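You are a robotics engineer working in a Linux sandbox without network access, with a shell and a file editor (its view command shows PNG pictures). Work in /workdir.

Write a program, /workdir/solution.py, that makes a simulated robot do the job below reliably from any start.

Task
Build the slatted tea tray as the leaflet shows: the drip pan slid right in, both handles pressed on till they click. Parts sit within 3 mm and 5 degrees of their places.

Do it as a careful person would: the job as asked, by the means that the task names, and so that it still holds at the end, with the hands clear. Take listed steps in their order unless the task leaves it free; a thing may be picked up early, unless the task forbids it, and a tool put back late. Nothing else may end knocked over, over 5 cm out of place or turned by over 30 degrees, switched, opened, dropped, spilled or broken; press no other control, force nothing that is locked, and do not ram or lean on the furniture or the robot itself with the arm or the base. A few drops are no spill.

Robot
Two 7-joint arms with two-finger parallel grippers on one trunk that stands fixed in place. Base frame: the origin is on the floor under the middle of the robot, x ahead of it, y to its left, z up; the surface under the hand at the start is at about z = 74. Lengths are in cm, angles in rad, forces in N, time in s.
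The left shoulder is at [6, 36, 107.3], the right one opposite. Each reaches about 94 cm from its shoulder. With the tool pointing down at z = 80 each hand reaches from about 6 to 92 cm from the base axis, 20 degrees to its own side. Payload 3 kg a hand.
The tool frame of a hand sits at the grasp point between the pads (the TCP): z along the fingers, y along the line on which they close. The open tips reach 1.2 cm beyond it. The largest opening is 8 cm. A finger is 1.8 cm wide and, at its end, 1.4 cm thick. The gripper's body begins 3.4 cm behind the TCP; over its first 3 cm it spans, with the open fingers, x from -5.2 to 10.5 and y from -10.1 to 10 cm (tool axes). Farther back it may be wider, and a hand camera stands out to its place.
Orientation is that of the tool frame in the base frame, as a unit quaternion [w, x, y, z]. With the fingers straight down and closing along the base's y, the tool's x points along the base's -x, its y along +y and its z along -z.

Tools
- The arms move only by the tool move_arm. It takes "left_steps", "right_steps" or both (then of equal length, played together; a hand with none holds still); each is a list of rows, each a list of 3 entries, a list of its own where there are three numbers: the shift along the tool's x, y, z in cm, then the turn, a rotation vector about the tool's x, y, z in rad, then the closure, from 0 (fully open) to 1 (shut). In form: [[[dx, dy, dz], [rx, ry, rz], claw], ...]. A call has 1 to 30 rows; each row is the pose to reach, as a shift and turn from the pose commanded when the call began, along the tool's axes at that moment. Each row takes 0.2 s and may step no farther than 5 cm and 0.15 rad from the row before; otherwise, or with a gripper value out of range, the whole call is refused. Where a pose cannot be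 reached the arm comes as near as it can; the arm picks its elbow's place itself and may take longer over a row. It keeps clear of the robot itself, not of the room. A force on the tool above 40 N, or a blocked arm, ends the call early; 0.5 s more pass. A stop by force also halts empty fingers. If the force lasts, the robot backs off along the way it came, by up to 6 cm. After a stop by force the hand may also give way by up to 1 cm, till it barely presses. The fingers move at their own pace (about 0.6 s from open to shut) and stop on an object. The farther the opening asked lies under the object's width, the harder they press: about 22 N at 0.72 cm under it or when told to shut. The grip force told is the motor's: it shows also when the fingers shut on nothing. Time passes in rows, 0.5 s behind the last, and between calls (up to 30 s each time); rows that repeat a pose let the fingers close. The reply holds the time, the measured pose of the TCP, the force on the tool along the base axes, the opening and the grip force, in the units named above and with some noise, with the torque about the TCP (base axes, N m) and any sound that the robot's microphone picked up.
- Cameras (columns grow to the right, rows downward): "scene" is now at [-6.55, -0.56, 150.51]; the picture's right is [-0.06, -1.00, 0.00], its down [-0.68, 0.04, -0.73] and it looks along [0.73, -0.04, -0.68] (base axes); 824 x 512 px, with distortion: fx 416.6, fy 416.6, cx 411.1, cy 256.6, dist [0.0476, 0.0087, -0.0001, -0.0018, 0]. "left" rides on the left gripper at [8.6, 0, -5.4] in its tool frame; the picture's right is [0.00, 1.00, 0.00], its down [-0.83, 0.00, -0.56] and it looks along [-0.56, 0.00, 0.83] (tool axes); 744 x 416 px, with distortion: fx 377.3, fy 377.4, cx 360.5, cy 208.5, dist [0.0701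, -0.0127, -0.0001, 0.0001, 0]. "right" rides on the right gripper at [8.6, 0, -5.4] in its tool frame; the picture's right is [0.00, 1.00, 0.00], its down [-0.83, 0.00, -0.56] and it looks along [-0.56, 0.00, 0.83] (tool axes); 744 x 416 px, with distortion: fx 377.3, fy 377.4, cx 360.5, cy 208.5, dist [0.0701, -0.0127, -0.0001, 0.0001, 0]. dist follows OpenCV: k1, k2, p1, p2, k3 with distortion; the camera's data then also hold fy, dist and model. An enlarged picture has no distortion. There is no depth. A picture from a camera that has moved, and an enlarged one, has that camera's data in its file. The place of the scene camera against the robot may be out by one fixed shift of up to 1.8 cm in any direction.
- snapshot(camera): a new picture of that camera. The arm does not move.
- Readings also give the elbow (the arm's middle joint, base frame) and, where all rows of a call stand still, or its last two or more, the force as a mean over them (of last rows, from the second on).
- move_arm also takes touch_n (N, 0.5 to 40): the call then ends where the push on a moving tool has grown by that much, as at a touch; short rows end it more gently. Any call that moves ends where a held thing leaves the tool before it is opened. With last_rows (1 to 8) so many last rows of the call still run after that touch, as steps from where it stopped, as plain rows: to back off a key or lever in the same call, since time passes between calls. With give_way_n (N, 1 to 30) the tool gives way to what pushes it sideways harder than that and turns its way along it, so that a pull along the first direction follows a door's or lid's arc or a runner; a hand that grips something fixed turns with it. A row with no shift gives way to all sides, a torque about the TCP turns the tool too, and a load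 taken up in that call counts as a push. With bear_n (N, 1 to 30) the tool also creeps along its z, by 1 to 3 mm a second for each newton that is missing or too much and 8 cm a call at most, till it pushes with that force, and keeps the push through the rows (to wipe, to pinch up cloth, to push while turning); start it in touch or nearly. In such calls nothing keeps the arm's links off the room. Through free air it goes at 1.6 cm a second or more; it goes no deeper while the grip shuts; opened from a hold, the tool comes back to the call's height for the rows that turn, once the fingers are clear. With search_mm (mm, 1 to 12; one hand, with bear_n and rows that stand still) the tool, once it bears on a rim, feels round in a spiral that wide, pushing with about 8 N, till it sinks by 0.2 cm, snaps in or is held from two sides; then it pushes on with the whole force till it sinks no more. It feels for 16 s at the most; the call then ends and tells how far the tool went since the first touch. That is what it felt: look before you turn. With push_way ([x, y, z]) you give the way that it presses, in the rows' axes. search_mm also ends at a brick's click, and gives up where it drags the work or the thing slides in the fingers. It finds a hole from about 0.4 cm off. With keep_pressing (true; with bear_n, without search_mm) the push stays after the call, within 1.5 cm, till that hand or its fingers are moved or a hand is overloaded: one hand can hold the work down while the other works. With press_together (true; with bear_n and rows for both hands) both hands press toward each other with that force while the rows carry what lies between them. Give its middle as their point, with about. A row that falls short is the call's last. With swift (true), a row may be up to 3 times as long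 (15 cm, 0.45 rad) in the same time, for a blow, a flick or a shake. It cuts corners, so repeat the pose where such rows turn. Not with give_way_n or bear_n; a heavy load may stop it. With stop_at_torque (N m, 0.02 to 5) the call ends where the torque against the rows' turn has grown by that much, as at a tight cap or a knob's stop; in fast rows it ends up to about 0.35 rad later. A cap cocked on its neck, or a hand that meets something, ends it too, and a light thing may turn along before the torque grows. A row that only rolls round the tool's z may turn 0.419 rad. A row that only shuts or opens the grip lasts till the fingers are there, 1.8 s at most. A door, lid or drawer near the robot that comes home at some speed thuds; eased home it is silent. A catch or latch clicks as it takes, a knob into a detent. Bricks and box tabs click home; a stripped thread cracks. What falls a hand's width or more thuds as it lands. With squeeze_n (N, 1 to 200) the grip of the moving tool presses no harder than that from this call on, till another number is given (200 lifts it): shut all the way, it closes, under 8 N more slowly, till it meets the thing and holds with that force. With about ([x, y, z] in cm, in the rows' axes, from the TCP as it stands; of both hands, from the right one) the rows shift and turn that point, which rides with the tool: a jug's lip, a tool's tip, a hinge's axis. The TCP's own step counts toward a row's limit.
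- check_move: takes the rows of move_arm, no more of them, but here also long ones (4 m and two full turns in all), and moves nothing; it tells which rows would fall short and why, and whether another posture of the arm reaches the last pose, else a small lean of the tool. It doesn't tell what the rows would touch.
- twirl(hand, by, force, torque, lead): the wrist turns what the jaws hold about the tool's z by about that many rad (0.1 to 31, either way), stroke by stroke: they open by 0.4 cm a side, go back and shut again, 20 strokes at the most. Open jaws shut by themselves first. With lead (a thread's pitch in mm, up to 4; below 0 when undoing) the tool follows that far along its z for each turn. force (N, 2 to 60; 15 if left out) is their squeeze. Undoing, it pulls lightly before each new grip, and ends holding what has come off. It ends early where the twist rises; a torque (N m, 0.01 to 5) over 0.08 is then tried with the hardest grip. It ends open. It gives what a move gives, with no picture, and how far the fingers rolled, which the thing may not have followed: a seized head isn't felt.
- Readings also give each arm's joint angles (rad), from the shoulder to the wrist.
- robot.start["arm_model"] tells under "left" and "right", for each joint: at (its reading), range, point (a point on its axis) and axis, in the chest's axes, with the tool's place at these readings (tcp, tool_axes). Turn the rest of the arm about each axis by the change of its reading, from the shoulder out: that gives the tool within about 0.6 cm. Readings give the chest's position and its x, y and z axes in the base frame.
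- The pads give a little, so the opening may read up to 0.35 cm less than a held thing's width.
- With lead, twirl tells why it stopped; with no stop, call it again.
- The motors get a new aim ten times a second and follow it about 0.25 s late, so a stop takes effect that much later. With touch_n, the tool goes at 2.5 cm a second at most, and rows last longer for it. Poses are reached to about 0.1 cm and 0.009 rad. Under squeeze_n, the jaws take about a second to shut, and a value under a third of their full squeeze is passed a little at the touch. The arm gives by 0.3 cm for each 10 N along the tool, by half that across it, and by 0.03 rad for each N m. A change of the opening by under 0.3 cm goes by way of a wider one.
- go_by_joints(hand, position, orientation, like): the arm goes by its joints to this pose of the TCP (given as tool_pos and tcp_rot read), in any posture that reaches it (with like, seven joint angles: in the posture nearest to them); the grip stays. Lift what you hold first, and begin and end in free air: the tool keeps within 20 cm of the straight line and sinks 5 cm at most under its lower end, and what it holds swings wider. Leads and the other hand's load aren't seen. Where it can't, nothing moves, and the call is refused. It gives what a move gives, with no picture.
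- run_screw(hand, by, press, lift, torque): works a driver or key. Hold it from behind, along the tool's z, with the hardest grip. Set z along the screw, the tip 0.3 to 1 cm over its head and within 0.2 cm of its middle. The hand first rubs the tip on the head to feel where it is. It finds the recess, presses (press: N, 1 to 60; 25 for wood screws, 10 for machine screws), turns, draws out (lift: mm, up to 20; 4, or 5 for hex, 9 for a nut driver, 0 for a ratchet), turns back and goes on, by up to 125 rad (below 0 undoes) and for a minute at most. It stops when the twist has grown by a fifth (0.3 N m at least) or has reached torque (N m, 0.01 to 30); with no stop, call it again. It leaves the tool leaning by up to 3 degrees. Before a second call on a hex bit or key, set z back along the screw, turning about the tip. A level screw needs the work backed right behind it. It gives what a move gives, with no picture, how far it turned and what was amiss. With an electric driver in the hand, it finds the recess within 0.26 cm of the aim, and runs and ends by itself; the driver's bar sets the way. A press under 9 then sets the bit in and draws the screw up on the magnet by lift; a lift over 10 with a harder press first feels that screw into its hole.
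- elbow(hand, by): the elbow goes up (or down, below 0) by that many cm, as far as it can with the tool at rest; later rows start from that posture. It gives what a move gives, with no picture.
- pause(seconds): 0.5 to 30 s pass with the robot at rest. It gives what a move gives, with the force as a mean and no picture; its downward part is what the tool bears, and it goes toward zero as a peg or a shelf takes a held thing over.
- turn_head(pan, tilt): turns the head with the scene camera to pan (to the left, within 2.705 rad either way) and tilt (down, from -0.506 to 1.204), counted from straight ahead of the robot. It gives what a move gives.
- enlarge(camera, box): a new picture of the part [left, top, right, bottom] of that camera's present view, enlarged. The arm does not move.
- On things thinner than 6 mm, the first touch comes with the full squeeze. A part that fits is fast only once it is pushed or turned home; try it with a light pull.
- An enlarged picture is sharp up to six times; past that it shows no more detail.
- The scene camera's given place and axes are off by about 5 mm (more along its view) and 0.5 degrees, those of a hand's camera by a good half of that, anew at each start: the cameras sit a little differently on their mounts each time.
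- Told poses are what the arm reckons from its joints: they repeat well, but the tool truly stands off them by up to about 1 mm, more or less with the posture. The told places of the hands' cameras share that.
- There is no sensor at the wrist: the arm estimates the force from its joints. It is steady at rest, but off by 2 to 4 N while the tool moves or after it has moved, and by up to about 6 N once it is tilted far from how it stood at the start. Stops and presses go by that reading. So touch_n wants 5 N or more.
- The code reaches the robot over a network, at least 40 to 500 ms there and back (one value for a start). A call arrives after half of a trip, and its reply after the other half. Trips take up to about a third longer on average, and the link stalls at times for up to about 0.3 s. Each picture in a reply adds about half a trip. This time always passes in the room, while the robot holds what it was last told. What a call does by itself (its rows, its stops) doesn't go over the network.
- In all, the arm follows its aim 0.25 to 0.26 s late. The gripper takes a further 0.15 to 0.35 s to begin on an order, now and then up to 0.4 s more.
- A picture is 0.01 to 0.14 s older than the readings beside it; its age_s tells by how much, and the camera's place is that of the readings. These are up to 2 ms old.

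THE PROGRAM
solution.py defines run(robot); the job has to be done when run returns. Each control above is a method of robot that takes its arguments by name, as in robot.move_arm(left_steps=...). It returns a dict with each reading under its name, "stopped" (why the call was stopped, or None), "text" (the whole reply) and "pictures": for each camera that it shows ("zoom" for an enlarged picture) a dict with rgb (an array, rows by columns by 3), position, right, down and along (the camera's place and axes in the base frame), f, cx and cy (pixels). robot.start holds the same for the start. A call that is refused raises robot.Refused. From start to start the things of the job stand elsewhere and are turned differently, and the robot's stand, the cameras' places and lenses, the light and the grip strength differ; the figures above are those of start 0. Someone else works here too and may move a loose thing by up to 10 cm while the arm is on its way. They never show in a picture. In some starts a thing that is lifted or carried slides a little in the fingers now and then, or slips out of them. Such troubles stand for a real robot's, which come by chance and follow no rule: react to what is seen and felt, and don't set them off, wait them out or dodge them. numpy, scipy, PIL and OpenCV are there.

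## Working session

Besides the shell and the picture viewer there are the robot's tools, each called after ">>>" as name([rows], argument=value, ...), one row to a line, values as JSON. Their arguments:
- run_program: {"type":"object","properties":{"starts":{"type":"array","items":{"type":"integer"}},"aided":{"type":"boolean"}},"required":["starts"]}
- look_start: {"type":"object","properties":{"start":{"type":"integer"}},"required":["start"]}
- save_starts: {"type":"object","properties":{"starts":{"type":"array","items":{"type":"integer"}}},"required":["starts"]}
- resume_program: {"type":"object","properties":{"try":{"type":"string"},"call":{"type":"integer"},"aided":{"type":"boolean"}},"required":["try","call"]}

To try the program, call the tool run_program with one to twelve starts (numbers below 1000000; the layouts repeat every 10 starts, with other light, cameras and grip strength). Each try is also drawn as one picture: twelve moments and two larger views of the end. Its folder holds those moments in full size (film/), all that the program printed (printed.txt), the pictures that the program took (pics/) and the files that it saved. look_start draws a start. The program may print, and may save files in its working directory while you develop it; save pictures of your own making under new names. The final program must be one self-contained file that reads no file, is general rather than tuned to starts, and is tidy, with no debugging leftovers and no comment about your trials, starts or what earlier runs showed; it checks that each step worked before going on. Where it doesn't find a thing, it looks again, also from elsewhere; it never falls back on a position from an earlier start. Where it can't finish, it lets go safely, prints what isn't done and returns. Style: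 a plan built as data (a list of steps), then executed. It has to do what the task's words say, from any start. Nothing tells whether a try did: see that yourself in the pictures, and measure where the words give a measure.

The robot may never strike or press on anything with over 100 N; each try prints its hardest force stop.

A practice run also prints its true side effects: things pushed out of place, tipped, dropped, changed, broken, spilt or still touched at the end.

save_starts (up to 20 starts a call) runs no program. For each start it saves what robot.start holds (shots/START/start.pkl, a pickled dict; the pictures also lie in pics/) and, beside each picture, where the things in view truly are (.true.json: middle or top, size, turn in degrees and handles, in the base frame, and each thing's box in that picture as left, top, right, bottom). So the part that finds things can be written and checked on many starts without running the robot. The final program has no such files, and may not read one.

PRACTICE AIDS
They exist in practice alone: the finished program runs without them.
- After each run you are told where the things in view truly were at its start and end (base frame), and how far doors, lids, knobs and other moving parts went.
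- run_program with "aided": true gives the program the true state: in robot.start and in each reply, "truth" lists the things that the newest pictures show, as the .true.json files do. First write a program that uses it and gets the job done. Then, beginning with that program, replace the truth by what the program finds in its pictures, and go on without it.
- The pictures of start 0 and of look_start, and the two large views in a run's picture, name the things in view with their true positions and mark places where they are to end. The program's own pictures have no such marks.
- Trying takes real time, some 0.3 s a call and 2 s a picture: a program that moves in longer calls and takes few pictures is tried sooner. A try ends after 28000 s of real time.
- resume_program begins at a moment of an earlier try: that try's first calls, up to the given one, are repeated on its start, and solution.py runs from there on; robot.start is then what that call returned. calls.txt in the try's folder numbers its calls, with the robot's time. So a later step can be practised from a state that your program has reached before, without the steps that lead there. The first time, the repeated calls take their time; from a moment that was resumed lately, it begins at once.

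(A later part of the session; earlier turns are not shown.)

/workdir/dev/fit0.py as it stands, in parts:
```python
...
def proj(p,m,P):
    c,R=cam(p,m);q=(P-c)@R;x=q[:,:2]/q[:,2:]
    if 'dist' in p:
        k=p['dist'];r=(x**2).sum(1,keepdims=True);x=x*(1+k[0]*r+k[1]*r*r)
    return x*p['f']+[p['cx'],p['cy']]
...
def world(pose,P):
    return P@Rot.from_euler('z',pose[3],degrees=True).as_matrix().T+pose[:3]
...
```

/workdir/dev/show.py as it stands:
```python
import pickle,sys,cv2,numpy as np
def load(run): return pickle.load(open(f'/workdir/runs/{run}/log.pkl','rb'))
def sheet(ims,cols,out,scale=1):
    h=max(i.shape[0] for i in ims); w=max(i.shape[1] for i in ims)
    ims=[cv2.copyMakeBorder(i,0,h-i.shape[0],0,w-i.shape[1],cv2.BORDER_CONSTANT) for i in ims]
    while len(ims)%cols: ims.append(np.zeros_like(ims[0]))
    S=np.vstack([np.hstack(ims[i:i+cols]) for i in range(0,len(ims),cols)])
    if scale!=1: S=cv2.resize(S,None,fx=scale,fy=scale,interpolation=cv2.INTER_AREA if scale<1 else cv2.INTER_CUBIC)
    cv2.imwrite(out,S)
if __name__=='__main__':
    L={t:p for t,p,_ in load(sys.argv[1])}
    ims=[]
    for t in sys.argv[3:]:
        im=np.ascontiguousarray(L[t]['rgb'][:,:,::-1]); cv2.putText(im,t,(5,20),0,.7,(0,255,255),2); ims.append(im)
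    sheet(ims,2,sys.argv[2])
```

>>> run_program(starts=[4], aided=true)

```text
start 4: the program ran to its end; ended at 80 s after 51 calls; force stops 0; side effects: none; picture: runs/006_start4/film.png
truly, at the start (base frame, cm): tea tray frame middle [80.1, -10.1, 77.1], turned 78.0 degrees; drip pan middle [83.4, -39.3, 75.3], turned -88.0 degrees; notched bearer middle [59.4, -34.8, 74.9], turned -77.0 degrees; notched bearer middle [66.4, -19.9, 74.9], turned -85.0 degrees; dark slat middle [82.7, 6.5, 74.8], turned -94.0 degrees; pale slat middle [64.5, 8.0, 74.8], turned -77.0 degrees; dark slat middle [81.7, 12.3, 74.8], turned -79.0 degrees; pale slat middle [67.9, 19.7, 74.8], turned -86.0 degrees; dark slat middle [90.2, 23.9, 74.8], turned 71.0 degrees; pale slat middle [71.4, 25.3, 74.8], turned -105.0 degrees; tray handle middle [62.2, 2.3, 75.5], turned -80.0 degrees; tray handle middle [58.1, -4.2, 75.5], turned 117.0 degrees; wax tin middle [66.0, 46.5, 73.0], turned -90.0 degrees; needle case middle [58.0, 45.5, 72.9], turned -85.0 degrees; reel middle [75.0, 47.0, 73.2], turned -90.0 degrees
truly, at the end (base frame, cm): tea tray frame middle [80.8, -17.4, 77.1], turned 169.0 degrees; drip pan middle [83.4, -39.3, 75.3], turned -88.0 degrees; notched bearer middle [59.4, -34.8, 74.9], turned -77.0 degrees; notched bearer middle [66.4, -19.9, 74.9], turned -85.0 degrees; dark slat middle [82.7, 6.5, 74.8], turned -94.0 degrees; pale slat middle [64.5, 8.0, 74.8], turned -77.0 degrees; dark slat middle [81.7, 12.3, 74.8], turned -79.0 degrees; pale slat middle [67.9, 19.7, 74.8], turned -86.0 degrees; dark slat middle [90.2, 23.9, 74.8], turned 71.0 degrees; pale slat middle [71.4, 25.3, 74.8], turned -105.0 degrees; tray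 handle middle [62.2, 2.3, 75.5], turned -80.0 degrees; tray handle middle [58.1, -4.2, 75.5], turned 117.0 degrees; tray leaflet middle [103.7, -6.1, 87.3], turned -88.0 degrees
```

```bash
cd /workdir; sed -E 's/ w [0-9].*//' runs/006_start4/out.txt
```

```text
go left [ 50  38 122] err [ 0.02 -0.03 -0.05] 0.16 None t 2.1
go right [ 65 -25  90] err [ 0.01  0.02 -0.06] 0.11 None t 3.5
   elbow [25.2, -33.19, 133.62] [0.11, 0.38, 0.077, 2.026, -0.042, 0.738, 0.213]
[ 0.75  0.45 -0.59  2.02  0.35  0.77 -0.05] 1.5188480493885413e-15 [ 23.7 -25.8 132.8]
   elbow [23.8, -25.9, 132.8] [0.742, 0.449, -0.581, 2.016, 0.347, 0.775, -0.045]
go right [ 77 -41  86] err [-0.05  0.08  0.05] 0.16 None t 8.7
   elbow [33.7, -34.41, 124.6] [0.131, 0.764, -0.251, 1.511, 0.225, 0.894, -1.801]
go right [ 77 -41  79] err [ 0.12 -0.11  0.  ] 0.13 None t 9.8
   elbow [35.7, -34.69, 120.82] [0.103, 0.895, -0.216, 1.477, 0.239, 0.798, -1.806]
go right [ 84 -43  82] err [-0.1   0.06 -0.01] 0.17 None t 11.0
   elbow [37.9, -36.88, 114.09] [0.026, 1.11, -0.206, 0.983, 0.209, 1.066, -1.773]
go right [ 80 -45  82] err [ 0.03  0.05 -0.03] 0.26 None t 14.1
   elbow [36.71, -33.11, 117.9] [0.222, 1.011, -0.497, 1.271, 0.506, 0.986, -0.353]
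go right [ 60 -42  82] err [-0.06 -0.09 -0.12] 0.79 None t 17.2
   elbow [26.6, -34.7, 132.59] [0.166, 0.433, -0.258, 2.241, 0.222, 0.483, -1.847]
go right [ 60 -15  82] err [ 0.18 -0.12  0.2 ] 0.47 None t 19.4
   elbow [25.69, -25.49, 131.2] [0.559, 0.499, -0.185, 2.096, 0.175, 0.562, -1.318]
go right [75 -5 88] err [ 0.05  0.02 -0.09] 0.38 None t 22.5
   elbow [31.01, -19.19, 119.9] [0.707, 0.939, -0.436, 1.203, 0.396, 1.087, 0.243]
go right [ 77 -41  82] err [ 0.01  0.05 -0.01] 0.65 None t 25.7
   elbow [34.8, -35.08, 122.7] [0.087, 0.827, -0.195, 1.506, 0.209, 0.822, -1.798]
go right [ 73 -15  88] err [ 0.16  0.02 -0.19] 0.62 None t 28.8
st [0, 0, 0] [0, 0, 0] 1 -> [ 0.11  0.01 -0.02] [-0.   -0.   -0.34]
st [0, 0, 0] [0, 0, 0] 1 -> [0. 0. 0.] [0. 0. 0.]
st [0.03, 0, 0] [0, 0, 0] 1 -> [0. 0. 0.] [0. 0. 0.]
st [0.03, 0, 0] [0, 0, 0] 1 -> [0. 0. 0.] [0. 0. 0.]
st [0.03, 0, 0] [0, 0, 0] 1 -> [0.13 0.02 0.06] [ 0.    0.11 -0.  ]
st [-0.03, 0, 0] [0, 0, 0] 1 -> [-0.14  0.01 -0.06] [-0.   -0.11  0.  ]
st [-0.03, 0, 0] [0, 0, 0] 1 -> [ 0.01 -0.01  0.02] [0. 0. 0.]
st [0, 0.03, 0] [0, 0, 0] 1 -> [-0.01  0.    0.  ] [0. 0. 0.]
st [0, 0.03, 0] [0, 0, 0] 1 -> [ 0.01  0.08 -0.01] [0. 0. 0.]
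st [0, 0.03, 0] [0, 0, 0] 1 -> [ 0.   -0.01  0.01] [0. 0. 0.]
st [0, -0.03, 0] [0, 0, 0] 1 -> [-0.   -0.   -0.01] [0. 0. 0.]
st [0, -0.03, 0] [0, 0, 0] 1 -> [0.   0.   0.01] [0. 0. 0.]
st [0, 0, 0.1] [0, 0, 0] 1 -> [ 0.01 -0.09  0.11] [0. 0. 0.]
st [0, 0, 0.1] [0, 0, 0] 1 -> [-0.02  0.02  0.09] [0. 0. 0.]
st [0, 0, 0.3] [0, 0, 0] 1 -> [ 0.02 -0.02  0.3 ] [0. 0. 0.]
st [0, 0, 0.3] [0, 0, 0] 1 -> [-0.01 -0.02  0.33] [0. 0. 0.]
st [0, 0, -0.3] [0, 0, 0] 1 -> [-0.    0.01 -0.3 ] [0. 0. 0.]
st [0, 0, -0.3] [0, 0, 0] 1 -> [-0.   -0.   -0.34] [0. 0. 0.]
st [0, 0, 0] [0, 0, 0.15] 1 -> [0.   0.   0.01] [0.   0.   0.46]
st [0, 0, 0] [0, 0, 0.15] 1 -> [0. 0. 0.] [0. 0. 0.]
st [0, 0, 0] [0, 0, 0.15] 1 -> [0. 0. 0.] [0. 0. 0.]
st [0, 0, 0] [0, 0, 0.15] 1 -> [-0.   -0.01 -0.01] [0.   0.   0.57]
st [0, 0, 0] [0, 0, -0.15] 1 -> [0.01 0.01 0.03] [-0.   -0.   -0.69]
st [0, 0, 0] [0, 0, -0.15] 1 -> [-0.01 -0.   -0.02] [0.   0.   0.11]
st [0, 0, 0] [0, 0, -0.15] 1 -> [-0.   -0.01  0.  ] [0. 0. 0.]
st [0, 0, 0] [0, 0, -0.15] 1 -> [0. 0. 0.] [0. 0. 0.]
st [0, 0, 1] [0, 0, 0] 5 -> [0.02 0.12 0.99] [0. 0. 0.]
st [0, 0, 1] [0, 0, 0] 5 -> [ 0.01 -0.03  0.99] [0. 0. 0.]
st [0, 0, -1] [0, 0, 0] 5 -> [-0.    0.   -0.98] [0. 0. 0.]
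st [0, 0, -1] [0, 0, 0] 5 -> [ 0.01 -0.06 -1.01] [0. 0. 0.]
go right [72.86 -8.56 86.  ] err [-0.02  0.06 -0.06] 0.57 None t 63.1
go right [72.86 -8.56 77.6 ] err [-0.   -0.04  0.06] 0.24 None t 65.0
grip 1 1.18 19.9 None 66.4 [72.87, -8.63, 77.67]
go right [72.86 -8.56 82.  ] err [ 0.01  0.05 -0.05] 0.4 None t 68.1
go right [ 73.76 -15.96  82.  ] err [-0.01  0.03 -0.02] 0.02 None t 70.4
go right [ 79.46 -24.74  82.  ] err [ 0.01 -0.12  0.03] 0.68 None t 73.6
go right [ 79.46 -24.74  77.6 ] err [-0.02  0.12  0.09] 0.58 None t 76.1
grip 0.55 3.59 0.1 None 78.5 [79.44, -24.66, 77.71]
go right [ 79.44 -24.66  86.71] err [ 0.02  0.04 -0.18] 0.0 None t 80.0
```

```bash
cd /workdir; cat > dev/col.py <<'E'
import sys; sys.path.insert(0,'dev')
from show import *
from fit0 import *
np.set_printoptions(precision=2,suppress=True,linewidth=200)
acc={}
for s in range(10):
    L={t:p for t,p,_ in load(f'004_start{s}')};tr=L['truth']
    for k in('r0','r2','l0'):
        p=L[k];im=np.log(cv2.GaussianBlur(p['rgb'].astype(np.float32),(0,0),1)+6);ab=np.stack([im[...,0]-im[...,1],im[...,1]-im[...,2],im.mean(2)],2)
        w=np.median(ab[60:300].reshape(-1,3),0)
        for t in tr:
            if 'size' not in t: continue
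            sz=np.array(t['size']);g=np.linspace(-.4,.4,15)
            if t['name']=='drip pan': P=np.c_[g*17,g*0-6.3,g*0+1.2]
            elif t['name']=='tea tray frame': P=np.array([[a*20,b*14,1] for a in g for b in g])
            else: P=np.c_[g*sz[0]*(sz[0]>3),g*sz[1]*(sz[1]>3),g*0+sz[2]*.3]
            uv=proj(p,np.zeros(6),world(np.r_[t['centre'],t['yaw']],P)).astype(int);ok=(uv>0).all(1)&(uv<[743,300]).all(1)
            if ok.sum()>5: acc.setdefault(t['name'],[]).append(np.median(ab[uv[ok,1],uv[ok,0]],0)-w)
    print(s,w,np.median(np.log(L['table']['rgb'][150:300,150:700].reshape(-1,3)+6.),0))
for k,v in acc.items(): print(k,np.percentile(v,[3,50,97],axis=0).T.ravel())
L={t:p for t,p,_ in load(f'003_start0')}
for t,u,v in(('b0z',372,34),('b0z',20,34),('b2z',372,72)):
    p=L[t];d=p['along']+p['right']*(u-p['cx'])/p['f']+p['down']*(v-p['cy'])/p['f'];print(p['position']+d*(74.1-p['position'][2])/d[2])
E
python3 dev/col.py
```

```text
0 [0.13 0.11 4.71] [4.95 4.77 4.62]
1 [0.09 0.1  4.62] [4.71 4.57 4.42]
2 [0.11 0.09 4.52] [4.74 4.61 4.45]
3 [0.04 0.07 4.63] [4.9  4.77 4.42]
4 [0.15 0.14 4.46] [4.81 4.65 4.52]
5 [0.08 0.1  4.69] [4.9  4.78 4.65]
6 [0.07 0.04 4.61] [4.8 4.7 4.6]
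7 [0.14 0.13 4.57] [4.73 4.6  4.44]
8 [0.08 0.07 4.68] [4.87 4.67 4.5 ]
9 [-0.03  0.01  4.65] [4.77 4.58 4.44]
tea tray frame [ 0.57  0.6   0.64  0.29  0.34  0.41 -0.83 -0.63 -0.44]
drip pan [ 0.33  0.36  0.37  0.48  0.51  0.53 -0.14 -0.03  0.03]
notched bearer [ 0.29  0.33  0.36  0.29  0.36  0.46 -0.42 -0.17 -0.06]
dark slat [ 0.34  0.54  0.6   0.03  0.1   0.14 -1.17 -0.7  -0.36]
pale slat [ 0.23  0.31  0.35  0.28  0.41  0.49 -0.2   0.06  0.27]
tray handle [ 0.25  0.33  0.38  0.29  0.43  0.53 -0.71  0.08  0.38]
[ 54.77 -30.65  74.1 ]
[ 54.82 -42.31  74.1 ]
[ 54.73 -30.54  74.1 ]
```

```bash
mkdir -p /workdir/src; cd /workdir; cat > src/a_geometry.py <<'E'
"""Build the slatted tea tray: drip pan, bearers, dark slats, pale slats, handles.

Lengths are in cm and angles in degrees. A pose is a 4 x 4 matrix; a part's own axes have their
origin under its middle, x along its length and z up.
"""
import itertools
from dataclasses import dataclass

import cv2
import numpy as np
from scipy import ndimage
from scipy.spatial.transform import Rotation

inv = np.linalg.inv
X, Y, Z, ROLL, PITCH, YAW = range(6)


# ---------------------------------------------------------------- poses

def rigid(x=0.0, y=0.0, z=0.0, roll=0.0, pitch=0.0, yaw=0.0):
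    pose = np.eye(4)
    pose[:3, :3] = Rotation.from_euler("xyz", (roll, pitch, yaw), degrees=True).as_matrix()
    pose[:3, 3] = x, y, z
    return pose


def numbers(pose):
    """The six numbers from which rigid() makes this pose."""
    return np.r_[pose[:3, 3], Rotation.from_matrix(pose[:3, :3]).as_euler("xyz", degrees=True)]


def carry(pose, points):
    return np.asarray(points, float) @ pose[:3, :3].T + pose[:3, 3]


def raised(pose, height):
    return rigid(z=height) @ pose


def heading(pose):
    return np.degrees(np.arctan2(pose[1, 0], pose[0, 0]))


def wrap(angle):
    return (angle + 180.0) % 360.0 - 180.0


def apart(a, b):
    """Level distance between two poses."""
    return float(np.linalg.norm(a[:2, 3] - b[:2, 3]))


def box(x0, x1, y0, y1, z0, z1):
    return np.sort([[x0, y0, z0], [x1, y1, z1]], axis=0)


def corners(block):
    return np.array(list(itertools.product(*block.T)))


def crosses(boxes, points, eye, start=0.0):
    """Which of the sight lines from points to eye meet one of the boxes, beyond the share start."""
    way = eye - points
    way = np.where(np.abs(way) < 1e-9, 1e-9, way)[:, None]
    a, b = (boxes[:, 0] - points[:, None]) / way, (boxes[:, 1] - points[:, None]) / way
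    enter, leave = np.minimum(a, b).max(2), np.maximum(a, b).min(2)
    return ((enter < leave) & (leave > start) & (enter < 1.0)).any(1)


# ---------------------------------------------------------------- the parts of the kit

class Shape:
    """A part as a union of boxes, with points along its edges for fitting it to pictures.

    wood: boxes in the part's colour; turned: round pieces in that colour, which give no edges;
    tin: boxes of which only the top rim is fitted; extra: pieces that only take up room.
    """

    def __init__(self, colour, wood, turned=(), tin=(), extra=(), bevel=0.04, spacing=0.25):
        self.colour = colour
        self.coloured = np.array([*wood, *turned], float)
        self.boxes = np.array([*wood, *turned, *tin, *extra], float)
        self.bounds = np.array([self.boxes[:, 0].min(0), self.boxes[:, 1].max(0)])
        edges = [self._edges(block, bevel, spacing) for block in wood]
        edges += [self._rim(block, spacing) for block in tin]
        self.points, self.along, self.outward = (np.concatenate(e) for e in zip(*edges))

    def _edges(self, block, bevel, spacing):
        points, along, outward = [], [], []
        for axis in range(3):
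            a, b = np.eye(3)[(axis + 1) % 3], np.eye(3)[(axis + 2) % 3]
            count = max(1, int((block[1, axis] - block[0, axis]) / spacing))
            share = np.outer((np.arange(count) + 0.5) / count, np.eye(3)[axis])
            sides = np.array([a + b, a - b, b - a, -a - b])
            for corner in (0 * a, a, b, a + b):
                line = block[0] + (share + corner) * (block[1] - block[0])
                probes = (line[:, None] + 0.02 * sides)[:, :, None]
                solid = ((probes > self.boxes[:, 0]) & (probes < self.boxes[:, 1])).all(3).any(2)
                edge = solid.sum(1) % 2 == 1
                out = -(solid[edge] @ sides) / np.sqrt(2)
                points.append(line[edge] - 0.41 * bevel * out * (solid[edge].sum(1) == 1)[:, None])
                along.append(np.tile(np.eye(3)[axis], (edge.sum(), 1)))
                outward.append(out)
        return np.concatenate(points), np.concatenate(along), np.concatenate(outward)

    @staticmethod
    def _rim(block, spacing):
        (x0, y0, _), (x1, y1, top) = block
        ends = [((x, y0 + 1), (x, y1 - 1)) for x in (x0, x1)] + [((x0 + 1, y1), (x1 - 1, y1))]
        lines = [np.linspace(a, b, int(np.hypot(*np.subtract(b, a)) / spacing / 2)) for a, b in ends]
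        flat = np.concatenate(lines)
        along = np.concatenate([np.tile(np.eye(3)[k], (len(line), 1)) for k, line in zip((1, 1, 0), lines)])
        return np.c_[flat, np.full(len(flat), top)], along, np.tile([0.0, 0.0, 1.0], (len(flat), 1))


WALL_TOP, DOWEL_TOP, FLOOR_TOP, POCKET_FLOOR = 5.2, 6.2, 0.5, 2.6
BEARER_Y, DOWEL_X, DOWEL_Y = 4.2, 9.85, 2.5
BEARER_HEIGHT, NOTCH_FLOOR, SLAT_HEIGHT, HANDLE_HEIGHT = 1.75, 1.0, 1.6, 3.0
NOTCH_X = [2.8 * (k - 2.5) for k in range(6)]


def frame_shape():
    wood = [box(-10.65, 10.65, -8, 8, 0, FLOOR_TOP), box(-9.05, 9.05, 6.8, 8, FLOOR_TOP, WALL_TOP),
            box(-9.05, 9.05, -8, -6.8, 2.55, WALL_TOP)]
    for s in (-1, 1):
        wood += [box(9.75 * s, 10.65 * s, -8, 8, FLOOR_TOP, WALL_TOP),
                 box(9.05 * s, 9.75 * s, -8, 8, FLOOR_TOP, 2.55),
                 box(8.0 * s, 9.05 * s, -8, 6.8, FLOOR_TOP, 2.55)]
        wood += [box(9.05 * s, 9.75 * s, y0, y1, 2.55, WALL_TOP)
                 for y0, y1 in ((-8, -4.91), (-3.49, 3.49), (4.91, 8))]
    dowels = [box(x - 0.33, x + 0.33, y - 0.33, y + 0.33, WALL_TOP, DOWEL_TOP)
              for x in (-DOWEL_X, DOWEL_X) for y in (-DOWEL_Y, DOWEL_Y)]
    return Shape("frame", wood, extra=dowels, spacing=0.35)


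def bearer_shape():
    ends = [-9.69] + [x + s * 0.71 for x in NOTCH_X for s in (-1, 1)] + [9.69]
    teeth = [box(a, b, -0.65, 0.65, NOTCH_FLOOR, BEARER_HEIGHT) for a, b in zip(ends[::2], ends[1::2])]
    return Shape("pale", [box(-9.69, 9.69, -0.65, 0.65, 0, NOTCH_FLOOR)] + teeth, spacing=0.2)


SLAT = [box(-6.7, 6.7, -0.65, 0.65, 0, SLAT_HEIGHT)]
SHAPES = {
    "frame": frame_shape(),
    "pan": Shape("pale", [box(-8.6, 8.6, -0.6, 0.6, 0, 2.6)], tin=[box(-7.86, 7.86, 0.6, 15.2, 0, 1.8)],
                 extra=[box(-0.85, 0.85, -2.6, -0.6, 0.45, 2.15)]),
    "bearer": bearer_shape(),
    "dark slat": Shape("dark", SLAT, spacing=0.15),
    "pale slat": Shape("pale", SLAT, spacing=0.15),
    "handle": Shape("pale", [box(-3.8, 3.8, -0.7, 0.7, 1.8, HANDLE_HEIGHT)],
                    turned=[box(x - 0.7, x + 0.7, -0.7, 0.7, 0, 1.8) for x in (-DOWEL_Y, DOWEL_Y)],
                    bevel=0.2, spacing=0.12),
}


@dataclass(eq=False)
class Part:
    kind: str
    pose: np.ndarray

    @property
    def shape(self):
        return SHAPES[self.kind]

    def solid(self):
        return self.pose, self.shape.boxes

    def outline(self, margin=0.0):
        """The corners of its footprint on the table."""
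        grown = self.shape.bounds + margin * np.array([[-1.0], [1.0]])
        return cv2.convexHull(carry(self.pose, corners(grown))[:, :2].astype(np.float32))[:, 0]


def overlap(a, b):
    """Whether two convex outlines share any ground."""
    return cv2.intersectConvexConvex(a, b)[0] > 1e-3
E
cat > src/b_vision.py <<'E'


# ---------------------------------------------------------------- seeing

HUES = {"pale": (42, 72), "frame": (14, 41), "dark": (-15, 23)}


def ramp(value, low, high):
    return np.clip((value - low) / (high - low), 0.0, 1.0)


class View:
    """One picture, with its camera's pose and maps of where it shows each kind of wood."""

    def __init__(self, picture, mount, white=None):
        self.told = np.eye(4)
        axes = np.stack([picture["right"], picture["down"], picture["along"]], axis=1)
        self.told[:3, :3], self.told[:3, 3] = Rotation.from_matrix(axes).as_matrix(), picture["position"]
        self.pose = self.told @ mount
        self.focal, self.centre = picture["f"], np.array([picture["cx"], picture["cy"]])
        self.lens = picture.get("dist", (0.0, 0.0))
        self.size = np.array(picture["rgb"].shape[1::-1])
        rgb = picture["rgb"].astype(np.float32)
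        self.light = cv2.GaussianBlur(np.log(rgb + 12), (0, 0), 0.8)
        smooth = np.log(cv2.GaussianBlur(rgb, (0, 0), 0.9) + 5)
        self.tint = np.dstack([smooth[..., 0] - smooth[..., 1], smooth[..., 1] - smooth[..., 2]])
        self.white = self._table_tint() if white is None else white
        a, b = (self.tint - self.white).transpose(2, 0, 1)
        self.vivid, hue = np.hypot(a, b), np.degrees(np.arctan2(b, a))
        self.wood = {name: (ramp(self.vivid, 0.13, 0.27) * ramp(hue, low - 4, low + 4)
                            * ramp(hue, high + 4, high - 4)).astype(np.float32)
                     for name, (low, high) in HUES.items()}
        self.fingers = []

    def _table_tint(self):
        """The table top is grey, so its tint is the camera's colour cast."""
        x, y = np.mgrid[57:92:1.0, -45:20:1.0]
        spots = self.pixels(np.c_[x.ravel(), y.ravel(), np.full(x.size, 74.0)])
        u, v = spots[self.shows(spots)].astype(int).T
        tints = self.tint[v, u]
        greyer = tints[tints.sum(1) <= np.percentile(tints.sum(1), 70)]
        return np.median(greyer, axis=0)

    def project(self, points):
        """Pixels of points that are given in the camera's axes."""
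        flat = points[:, :2] / np.maximum(points[:, 2:], 0.5)
        square = np.minimum((flat ** 2).sum(1, keepdims=True), 2.5)
        return flat * (1 + self.lens[0] * square + self.lens[1] * square ** 2) * self.focal + self.centre

    def pixels(self, points):
        return self.project(carry(inv(self.pose), points))

    def shows(self, pixels, margin=3):
        return ((pixels > margin) & (pixels < self.size - 1 - margin)).all(1)

    @staticmethod
    def read(image, pixels):
        pixels = pixels.astype(np.float32)
        return cv2.remap(image, pixels[..., 0], pixels[..., 1], cv2.INTER_LINEAR,
                         borderMode=cv2.BORDER_REPLICATE)

    def silhouette(self, part, grow=0):
        mask = np.zeros(self.size[::-1], np.uint8)
        for block in part.shape.boxes:
            spots = self.pixels(carry(part.pose, corners(block)))
            cv2.fillConvexPoly(mask, cv2.convexHull(np.round(spots).astype(np.int32)), 1)
        return cv2.dilate(mask, np.ones((2 * grow + 1,) * 2, np.uint8))


class Edges:
    """The edge points of a shape that a view shows, and what the picture holds across each."""

    def __init__(self, view, shape, in_camera, blockers):
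        eye = inv(in_camera)[:3, 3]
        points = carry(in_camera, shape.points)
        seen = np.flatnonzero(view.shows(view.project(points)) & (points[:, 2] > 1.0))
        lifted = shape.points[seen] + 0.12 * shape.outward[seen]
        clear = ~crosses(shape.boxes, lifted, eye)
        for pose, boxes in [*blockers, *view.fingers]:
            into = inv(pose) @ view.pose @ in_camera
            clear &= ~crosses(boxes, carry(into, lifted), carry(into, eye))
        self.view, self.colour, seen = view, shape.colour, seen[clear]
        self.points, along = shape.points[seen], shape.along[seen]
        self.pixels = self.at(in_camera)
        step = view.project(carry(in_camera, self.points + 0.01 * along)) - self.pixels
        self.tangent = step / (np.linalg.norm(step, axis=1, keepdims=True) + 1e-9)
        self.normal = self.tangent @ [[0.0, 1.0], [-1.0, 0.0]]
        self.cm_per_pixel = points[seen, 2] / view.focal
        across = np.cross(along, self.points - eye)
        across /= np.linalg.norm(across, axis=1, keepdims=True) + 1e-9
        shift = view.project(carry(in_camera, self.points + 0.01 * across)) - self.pixels
        across *= np.sign((shift * self.normal).sum(1))[:, None]
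        before, after = (crosses(shape.coloured, self.points + s * across, eye, -9.0) for s in (-0.15, 0.15))
        self.side = after.astype(float) - before

    def __len__(self):
        return len(self.points)

    def at(self, in_camera):
        return self.view.project(carry(in_camera, self.points))

    def offsets(self, in_camera):
        """How far across its edge each point lies, in pixels, with the shape at another pose."""
        return ((self.at(in_camera) - self.pixels) * self.normal).sum(1)

    def _lines(self, image, steps):
        line = self.pixels[:, None] + self.normal[:, None] * steps[:, None]
        return sum(self.view.read(image, line + s * self.tangent[:, None]) for s in (-1.5, 0.0, 1.5)) / 3

    def contrast(self, reach):
        """Edge strength across each point at half-pixel steps, from -reach to reach."""
        line = self._lines(self.view.light, np.arange(-2 * reach - 1, 2 * reach + 2) / 2)
        change = line[:, 2:] - line[:, :-2]
        grey = change.mean(2)
        return np.sqrt(grey ** 2 + 4 * ((change - grey[..., None]) ** 2).sum(2))

    def border(self, reach, width=2):
        """How well the wood's colour ends across each point of the outline, at the same steps."""
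        line = self._lines(self.view.wood[self.colour], np.arange(-2 * (reach + width), 2 * (reach + width) + 1) / 2)
        return (line[:, 4 * width:] - line[:, :-4 * width]) * self.side[:, None]

    def nearest(self, reach):
        """The offset of the likeliest picture edge within reach of each point, and its weight."""
        strength = self.contrast(reach + 1)
        steps = np.arange(-2 * reach - 1, 2 * reach + 2) / 2
        left, mid, right = strength[:, :-2], strength[:, 1:-1], strength[:, 2:]
        peaks = (mid >= left) & (mid > right)
        best = np.argmax(peaks * mid * np.exp(-0.5 * (steps / reach) ** 2), axis=1)
        left, mid, right, found = (a[np.arange(len(best)), best] for a in (left, mid, right, peaks))
        offset = steps[best] + 0.25 * (left - right) / np.minimum(left - 2 * mid + right, -1e-6)
        return offset * found, found * ramp(mid, 0.015, 0.08)


def nudge(axis, amount):
    return rigid(*(amount * np.eye(6)[axis]))


def search(view, shape, pose, spans, blockers=()):
    """The pose, within spans {axis: size} of the given one, whose edges suit the picture best."""
    axes, sizes = list(spans), np.array(list(spans.values()), float)
    grid = np.array(list(itertools.product(np.linspace(-1, 1, 9), repeat=len(axes))))
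    for _ in range(4):
        in_camera = inv(view.pose) @ pose
        edges = Edges(view, shape, in_camera, blockers)
        if len(edges) < 12:
            break
        slopes = np.array([edges.offsets(in_camera @ nudge(a, s / 20)) * 20 for a, s in zip(axes, sizes)])
        pitch = np.percentile(np.abs(slopes).sum(0), 70) / 4
        reach = int(min(np.abs(slopes).sum(0).max(), 110)) + 2
        merit = 0.6 * ramp(edges.contrast(reach), 0.015, 0.09) + edges.border(reach, int(max(2, pitch / 2)))
        merit = ndimage.gaussian_filter1d(ndimage.maximum_filter1d(merit, int(pitch) + 1), 0.6 * pitch + 0.5)
        index = np.clip(np.round(2 * (grid @ slopes + reach)).astype(int), 0, 4 * reach)
        best = grid[np.argmax(merit[np.arange(len(edges)), index].mean(1) - 0.004 * (grid ** 2).sum(1))]
        pose = pose @ rigid(*(np.eye(6)[axes].T @ (best * sizes)))
        if pitch < 2.0:
            break
        sizes = sizes / 2.5
    return pose


def adjust(views, shape, in_camera, spreads, blockers=(), reaches=(4, 3, 2, 2)):
    """Fit numbers v, each expected within its spread of 0, so that in_camera(view, v) suits the views."""
    spreads = np.asarray(spreads, float)
    values = np.zeros(len(spreads))
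    for reach in reaches:
        slopes, misses, weights, scales = [], [], [], []
        for view in views:
            edges = Edges(view, shape, in_camera(view, values), blockers)
            if len(edges) < 12:
                continue
            offset, weight = edges.nearest(reach)
            rows = [edges.offsets(in_camera(view, values + 0.02 * s)) / 0.02 for s in np.diag(spreads)]
            slopes.append(np.array(rows).T)
            misses.append(offset)
            weights.append(weight * 25 / max(weight.sum(), 50))
            scales.append(np.hypot(0.6, 0.012 / edges.cm_per_pixel))
        if not slopes:
            break
        slope, miss, weight, scale = (np.concatenate(a) for a in (slopes, misses, weights, scales))
        change = np.zeros(len(spreads))
        for _ in range(4):
            trust = weight / (scale ** 2 + (miss - slope @ change) ** 2 * 2 / reach)
            change = np.linalg.solve((slope.T * trust) @ slope + np.eye(len(spreads)),
                                     (slope.T * trust) @ miss - values / spreads)
        values = values + change * spreads
    return values


def refine(view, shape, pose, spreads, blockers=()):
    """The pose fitted to the picture's edges along the axes in spreads {axis: expected error}."""
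    basis = np.eye(6)[list(spreads)].T
    values = adjust([view], shape, lambda v, x: inv(v.pose) @ pose @ rigid(*(basis @ x)),
                    list(spreads.values()), blockers)
    return pose @ rigid(*(basis @ values))


@dataclass
class Likeness:
    """How well a picture bears a pose out; each share runs from 0 to 1."""
    edges: float = 0.0
    outline: float = 0.0
    ends: float = 0.0
    count: int = 0

    @property
    def score(self):
        return (self.edges + self.outline + self.ends) / 3


def likeness(view, shape, pose, blockers=()):
    edges = Edges(view, shape, inv(view.pose) @ pose, blockers)
    if len(edges) < 12:
        return Likeness()
    offset, weight = edges.nearest(3)
    close = weight * (np.abs(offset) < np.hypot(1.2, 0.05 / edges.cm_per_pixel))
    border, rim = edges.border(0, 3)[:, 0], edges.side != 0
    tip = shape.coloured[:, 1, X].max() - 0.12
    ends = [border[rim & (s * edges.points[:, X] > tip)] for s in (-1, 1)]
    ends = [end.mean() for end in ends if len(end) > 2]
    outline = border[rim].mean() if rim.any() else 0.0
    return Likeness(close.mean(), outline, min(ends, default=outline), len(edges))


def fit_lying(view, part, within, blockers=(), turn=8.0):
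    """A part fitted to a picture as it lies level, near where it is taken to be."""
    pose = search(view, part.shape, part.pose, {X: within, Y: within, YAW: turn}, blockers)
    pose = refine(view, part.shape, pose, {X: 0.5, Y: 0.5, YAW: 3.0}, blockers)
    return Part(part.kind, pose), likeness(view, part.shape, pose, blockers)


class Ground:
    """The table seen from straight above, as maps over a grid of the base's x and y."""
    STEP, LOW, HIGH = 0.25, np.array([48.0, -62.0]), np.array([102.0, 42.0])

    def __init__(self, view, level):
        self.view, self.level = view, level
        self.x, self.y = np.mgrid[self.LOW[0]:self.HIGH[0]:self.STEP, self.LOW[1]:self.HIGH[1]:self.STEP]

    def flat(self, image, height=0.0):
        """A map of an image of the view, for what lies at that height over the table."""
        spots = self.view.pixels(np.c_[self.x.ravel(), self.y.ravel(), np.full(self.x.size, self.level + height)])
        return self.view.read(image, spots.reshape(*self.x.shape, 2)) * self.view.shows(spots).reshape(self.x.shape)

    def cells(self, outline):
        mask = np.zeros(self.x.shape, np.uint8)
        cv2.fillConvexPoly(mask, np.round((outline - self.LOW) / self.STEP).astype(np.int32)[:, ::-1], 1)
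        return mask > 0

    def top(self):
        """Where the table top is: the hull of the largest patch of its plain grey."""
        grey = self.flat(self.view.light.mean(2))
        plain = (self.flat(cv2.GaussianBlur(self.view.vivid, (0, 0), 1.0)) < 0.11) & (grey > 0)
        plain &= np.abs(grey - np.median(grey[plain])) < 0.22
        labels, count = ndimage.label(ndimage.binary_opening(plain, iterations=2))
        patch = labels == 1 + np.argmax(ndimage.sum_labels(plain, labels, np.arange(1, count + 1)))
        return self.cells(cv2.convexHull(np.c_[self.x[patch], self.y[patch]].astype(np.float32))[:, 0])

    def matches(self, image, height, length, width, count):
        """Poses at which a patch of that size is filled and its surroundings are not, best first."""
        filled = self.flat(image, height)
        half = int((np.hypot(length, width) / 2 + 1.5) / self.STEP)
        dx, dy = np.mgrid[-half:half + 1, -half:half + 1] * self.STEP
        yaws, merits = np.arange(0.0, 180.0, 6.0), []
        for yaw in np.radians(yaws):
            u = np.abs(dx * np.cos(yaw) + dy * np.sin(yaw)) - length / 2
            v = np.abs(dy * np.cos(yaw) - dx * np.sin(yaw)) - width / 2
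            zones = ((1.0, (u < 0) & (v < 0)), (-0.5, (u < 0) & (np.abs(v - 1.3) < 0.3)),
                     (-0.6, (np.abs(u - 1.1) < 0.4) & (v < 0)))
            kernel = sum(weight * zone / zone.sum() for weight, zone in zones)
            merits.append(cv2.filter2D(filled, -1, kernel.astype(np.float32), borderType=cv2.BORDER_CONSTANT))
        merit, turn = np.max(merits, axis=0), np.argmax(merits, axis=0)
        peaks = np.argwhere((merit == ndimage.maximum_filter(merit, 11)) & (merit > 0.42))
        peaks = sorted(map(tuple, peaks), key=lambda cell: -merit[cell])[:count]
        return [rigid(self.x[cell], self.y[cell], self.level, yaw=yaws[turn[cell]]) for cell in peaks]


def either_way(view, part, within, blockers=()):
    """Fit a part that is not symmetric both ways round, and keep the way that suits better."""
    fits = [fit_lying(view, Part(part.kind, part.pose @ rigid(yaw=yaw)), within, blockers) for yaw in (0, 180)]
    return max(fits, key=lambda fit: fit[1].score)


def find_frame(ground):
    view = ground.view
    guesses = ground.matches(view.wood["frame"], WALL_TOP / 2, 22.0, 17.5, 2)
    fits = [either_way(view, Part("frame", pose @ rigid(yaw=yaw)), 2.0) for pose in guesses for yaw in (-10, 0, 10)]
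    return max(fits, key=lambda fit: fit[1].score, default=(None, Likeness()))


def find_loose(ground, wanted, known):
    """The parts in wanted {kind: count} that lie on the table, apart from those known."""
    view, blockers = ground.view, [part.solid() for part in known]
    taken = sum((view.silhouette(part, 1) for part in known), np.zeros(view.size[::-1])) > 0
    fits = []
    for kind, count in wanted.items():
        shape = SHAPES[kind]
        low, high = shape.coloured[0, 0], shape.coloured[:, 1].max(0)
        image = view.wood[shape.colour] * ~taken
        for pose in ground.matches(image, (low[Z] + high[Z]) / 2, 2 * high[X], 1.4, 3 * count + 3) if count else ():
            fit = either_way if kind == "pan" else fit_lying
            fits.append(fit(view, Part(kind, pose), 1.2, blockers))
    found = []
    for part, like in sorted(fits, key=lambda fit: -fit[1].score):
        own = view.silhouette(part) > 0
        spare = sum(other.kind == part.kind for other in found) < wanted[part.kind]
        if spare and like.score > 0.55 and taken[own].mean() < 0.4:
            found.append(part)
            taken |= own
    return found
E
cat > dev/t_survey.py <<'E'
import sys,time; sys.path.insert(0,'dev')
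from show import *
exec(open('src/a_geometry.py').read()+open('src/b_vision.py').read())
np.set_printoptions(precision=2,suppress=True,linewidth=200)
N={'tea tray frame':'frame','drip pan':'pan','notched bearer':'bearer','tray handle':'handle'}
def true_parts(tr):
    o=[]
    for t in tr:
        k=N.get(t['name'],t['name'])
        if k not in SHAPES: continue
        T=rigid(t['centre'][0],t['centre'][1],t['foot_top_z'][0],yaw=t['yaw']+(90 if 'slat' in k or k=='handle' else 0))
        o.append(Part(k,T@rigid(y=-6.3) if k=='pan' else T))
    return o
def overlay(rgb,view,parts):
    im=np.ascontiguousarray(rgb[:,:,::-1])
    for p in parts:
        for u,v in np.round(Edges(view,p.shape,inv(view.pose)@p.pose,[q.solid() for q in parts if q is not p]).pixels).astype(int): im[v,u]=(0,255,0)
    return im
if __name__=='__main__':
  ims=[]
  for s in range(10):
    L={t:p for t,p,_ in load(f'004_start{s}')};tr=true_parts(L['truth']);t0=time.time()
    v=View(L['table'],np.eye(4));g=Ground(v,74.);f,lk=find_frame(g);t1=time.time()
    F=tr[0].pose
    m=adjust([v],f.shape,lambda v,x:inv(rigid(*x)@v.told)@f.pose,[.01,.01,.01]+[1e-4]*3)
    sh=F[:3,3]-f.pose[:3,3];v.pose=rigid(*sh)@v.told
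    F=rigid(*F[:3,3],yaw=heading(f.pose));base=v.pose
    x=adjust([v],f.shape,lambda v,x:inv(base@rigid(*x))@F,[1,1,1.5]);v.pose=base@rigid(*x)
    P=find_loose(g,{'pan':1,'bearer':2,'dark slat':3,'pale slat':3,'handle':2},[Part('frame',F)])
    er=[];sc=[]
    for p in P:
        q=min([q for q in tr if q.kind==p.kind],key=lambda q:apart(q.pose,p.pose));d=wrap(heading(q.pose)-heading(p.pose))
        er.append((apart(q.pose,p.pose),abs(d if p.kind=='pan' else wrap(2*d)/2)));sc.append(likeness(v,p.shape,p.pose).score)
    print(s,'frame',numbers(inv(tr[0].pose)@f.pose)[[0,1,5]],round(lk.score,2),round(likeness(v,f.shape,refine(v,f.shape,F@rigid(yaw=180),{X:.5,Y:.5,YAW:3})).edges,2),round(likeness(v,f.shape,F).edges,2),x,len(P),np.max(er,0),np.round(sc,2),round(t1-t0,1),round(time.time()-t1,1))
    im=overlay(L['table']['rgb'],v,P+[Part('frame',F)]);tp=g.top();c=cv2.convexHull(np.c_[g.x[tp],g.y[tp]].astype(np.float32))[:,0]
    cv2.polylines(im,[v.pixels(np.c_[c,np.full(len(c),74)]).astype(np.int32)],True,(255,255,0));ims.append(im[80:430])
  sheet(ims[2:8],2,'pics/a.png')
E
python3 dev/t_survey.py
```

```text
0 frame [ 0.66  2.47 -0.26] 0.42 0.88 0.9 [-0.35  0.03  3.5 ] 10 [0.28 0.79] [0.95 0.94 0.93 0.93 0.92 0.91 0.91 0.91 0.9  0.89] 2.1 3.6
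1 frame [ 0.24  0.71 -0.47] 0.91 0.87 0.89 [-0.02 -0.    0.31] 10 [0.2  0.65] [0.96 0.95 0.94 0.93 0.92 0.92 0.89 0.84 0.84 0.81] 2.2 3.5
2 frame [-0.33  1.89 -0.85] 0.83 0.86 0.88 [-0.26 -0.03  2.14] 11 [0.31 0.89] [0.97 0.96 0.93 0.92 0.91 0.88 0.87 0.87 0.86 0.85 0.79] 1.9 3.6
3 frame [ -3.04   0.4  -89.79] 0.31 0.46 0.44 [-0.05 -0.05  0.55] 9 [3.66 1.06] [0.96 0.96 0.92 0.87 0.91 0.86 0.71 0.68 0.64] 1.9 3.5
4 frame [ 0.45 -2.06  1.12] 0.74 0.83 0.93 [ 0.02 -0.02  2.05] 11 [0.34 0.84] [0.96 0.95 0.94 0.94 0.93 0.92 0.92 0.91 0.9  0.85 0.84] 1.9 3.0
5 frame [ -2.99   1.21 179.86] 0.51 0.93 0.89 [ 0.24 -0.41  3.78] 11 [0.43 0.91] [0.98 0.97 0.95 0.95 0.94 0.94 0.94 0.93 0.92 0.91 0.87] 1.5 2.6
6 frame [0.04 0.16 0.6 ] 0.88 0.87 0.89 [0.04 0.   1.12] 11 [0.64 0.77] [0.96 0.94 0.92 0.9  0.9  0.9  0.89 0.88 0.85 0.85 0.84] 1.7 3.5
7 frame [-0.28  1.33 -0.71] 0.9 0.88 0.88 [ 0.04 -0.02  0.91] 10 [0.28 0.64] [0.97 0.94 0.93 0.91 0.91 0.91 0.87 0.85 0.84 0.72] 1.6 3.0
8 frame [0.62 0.44 0.49] 0.91 0.9 0.9 [ 0.   -0.    0.34] 11 [0.45 1.46] [0.95 0.93 0.92 0.91 0.91 0.89 0.89 0.89 0.87 0.86 0.83] 1.8 3.5
9 frame [ -0.47   4.74 178.39] 0.43 0.44 0.41 [ 0.   -0.08  1.29] 10 [39.82 46.53] [0.96 0.93 0.91 0.91 0.89 0.87 0.85 0.84 0.82 0.65] 1.5 2.5
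```

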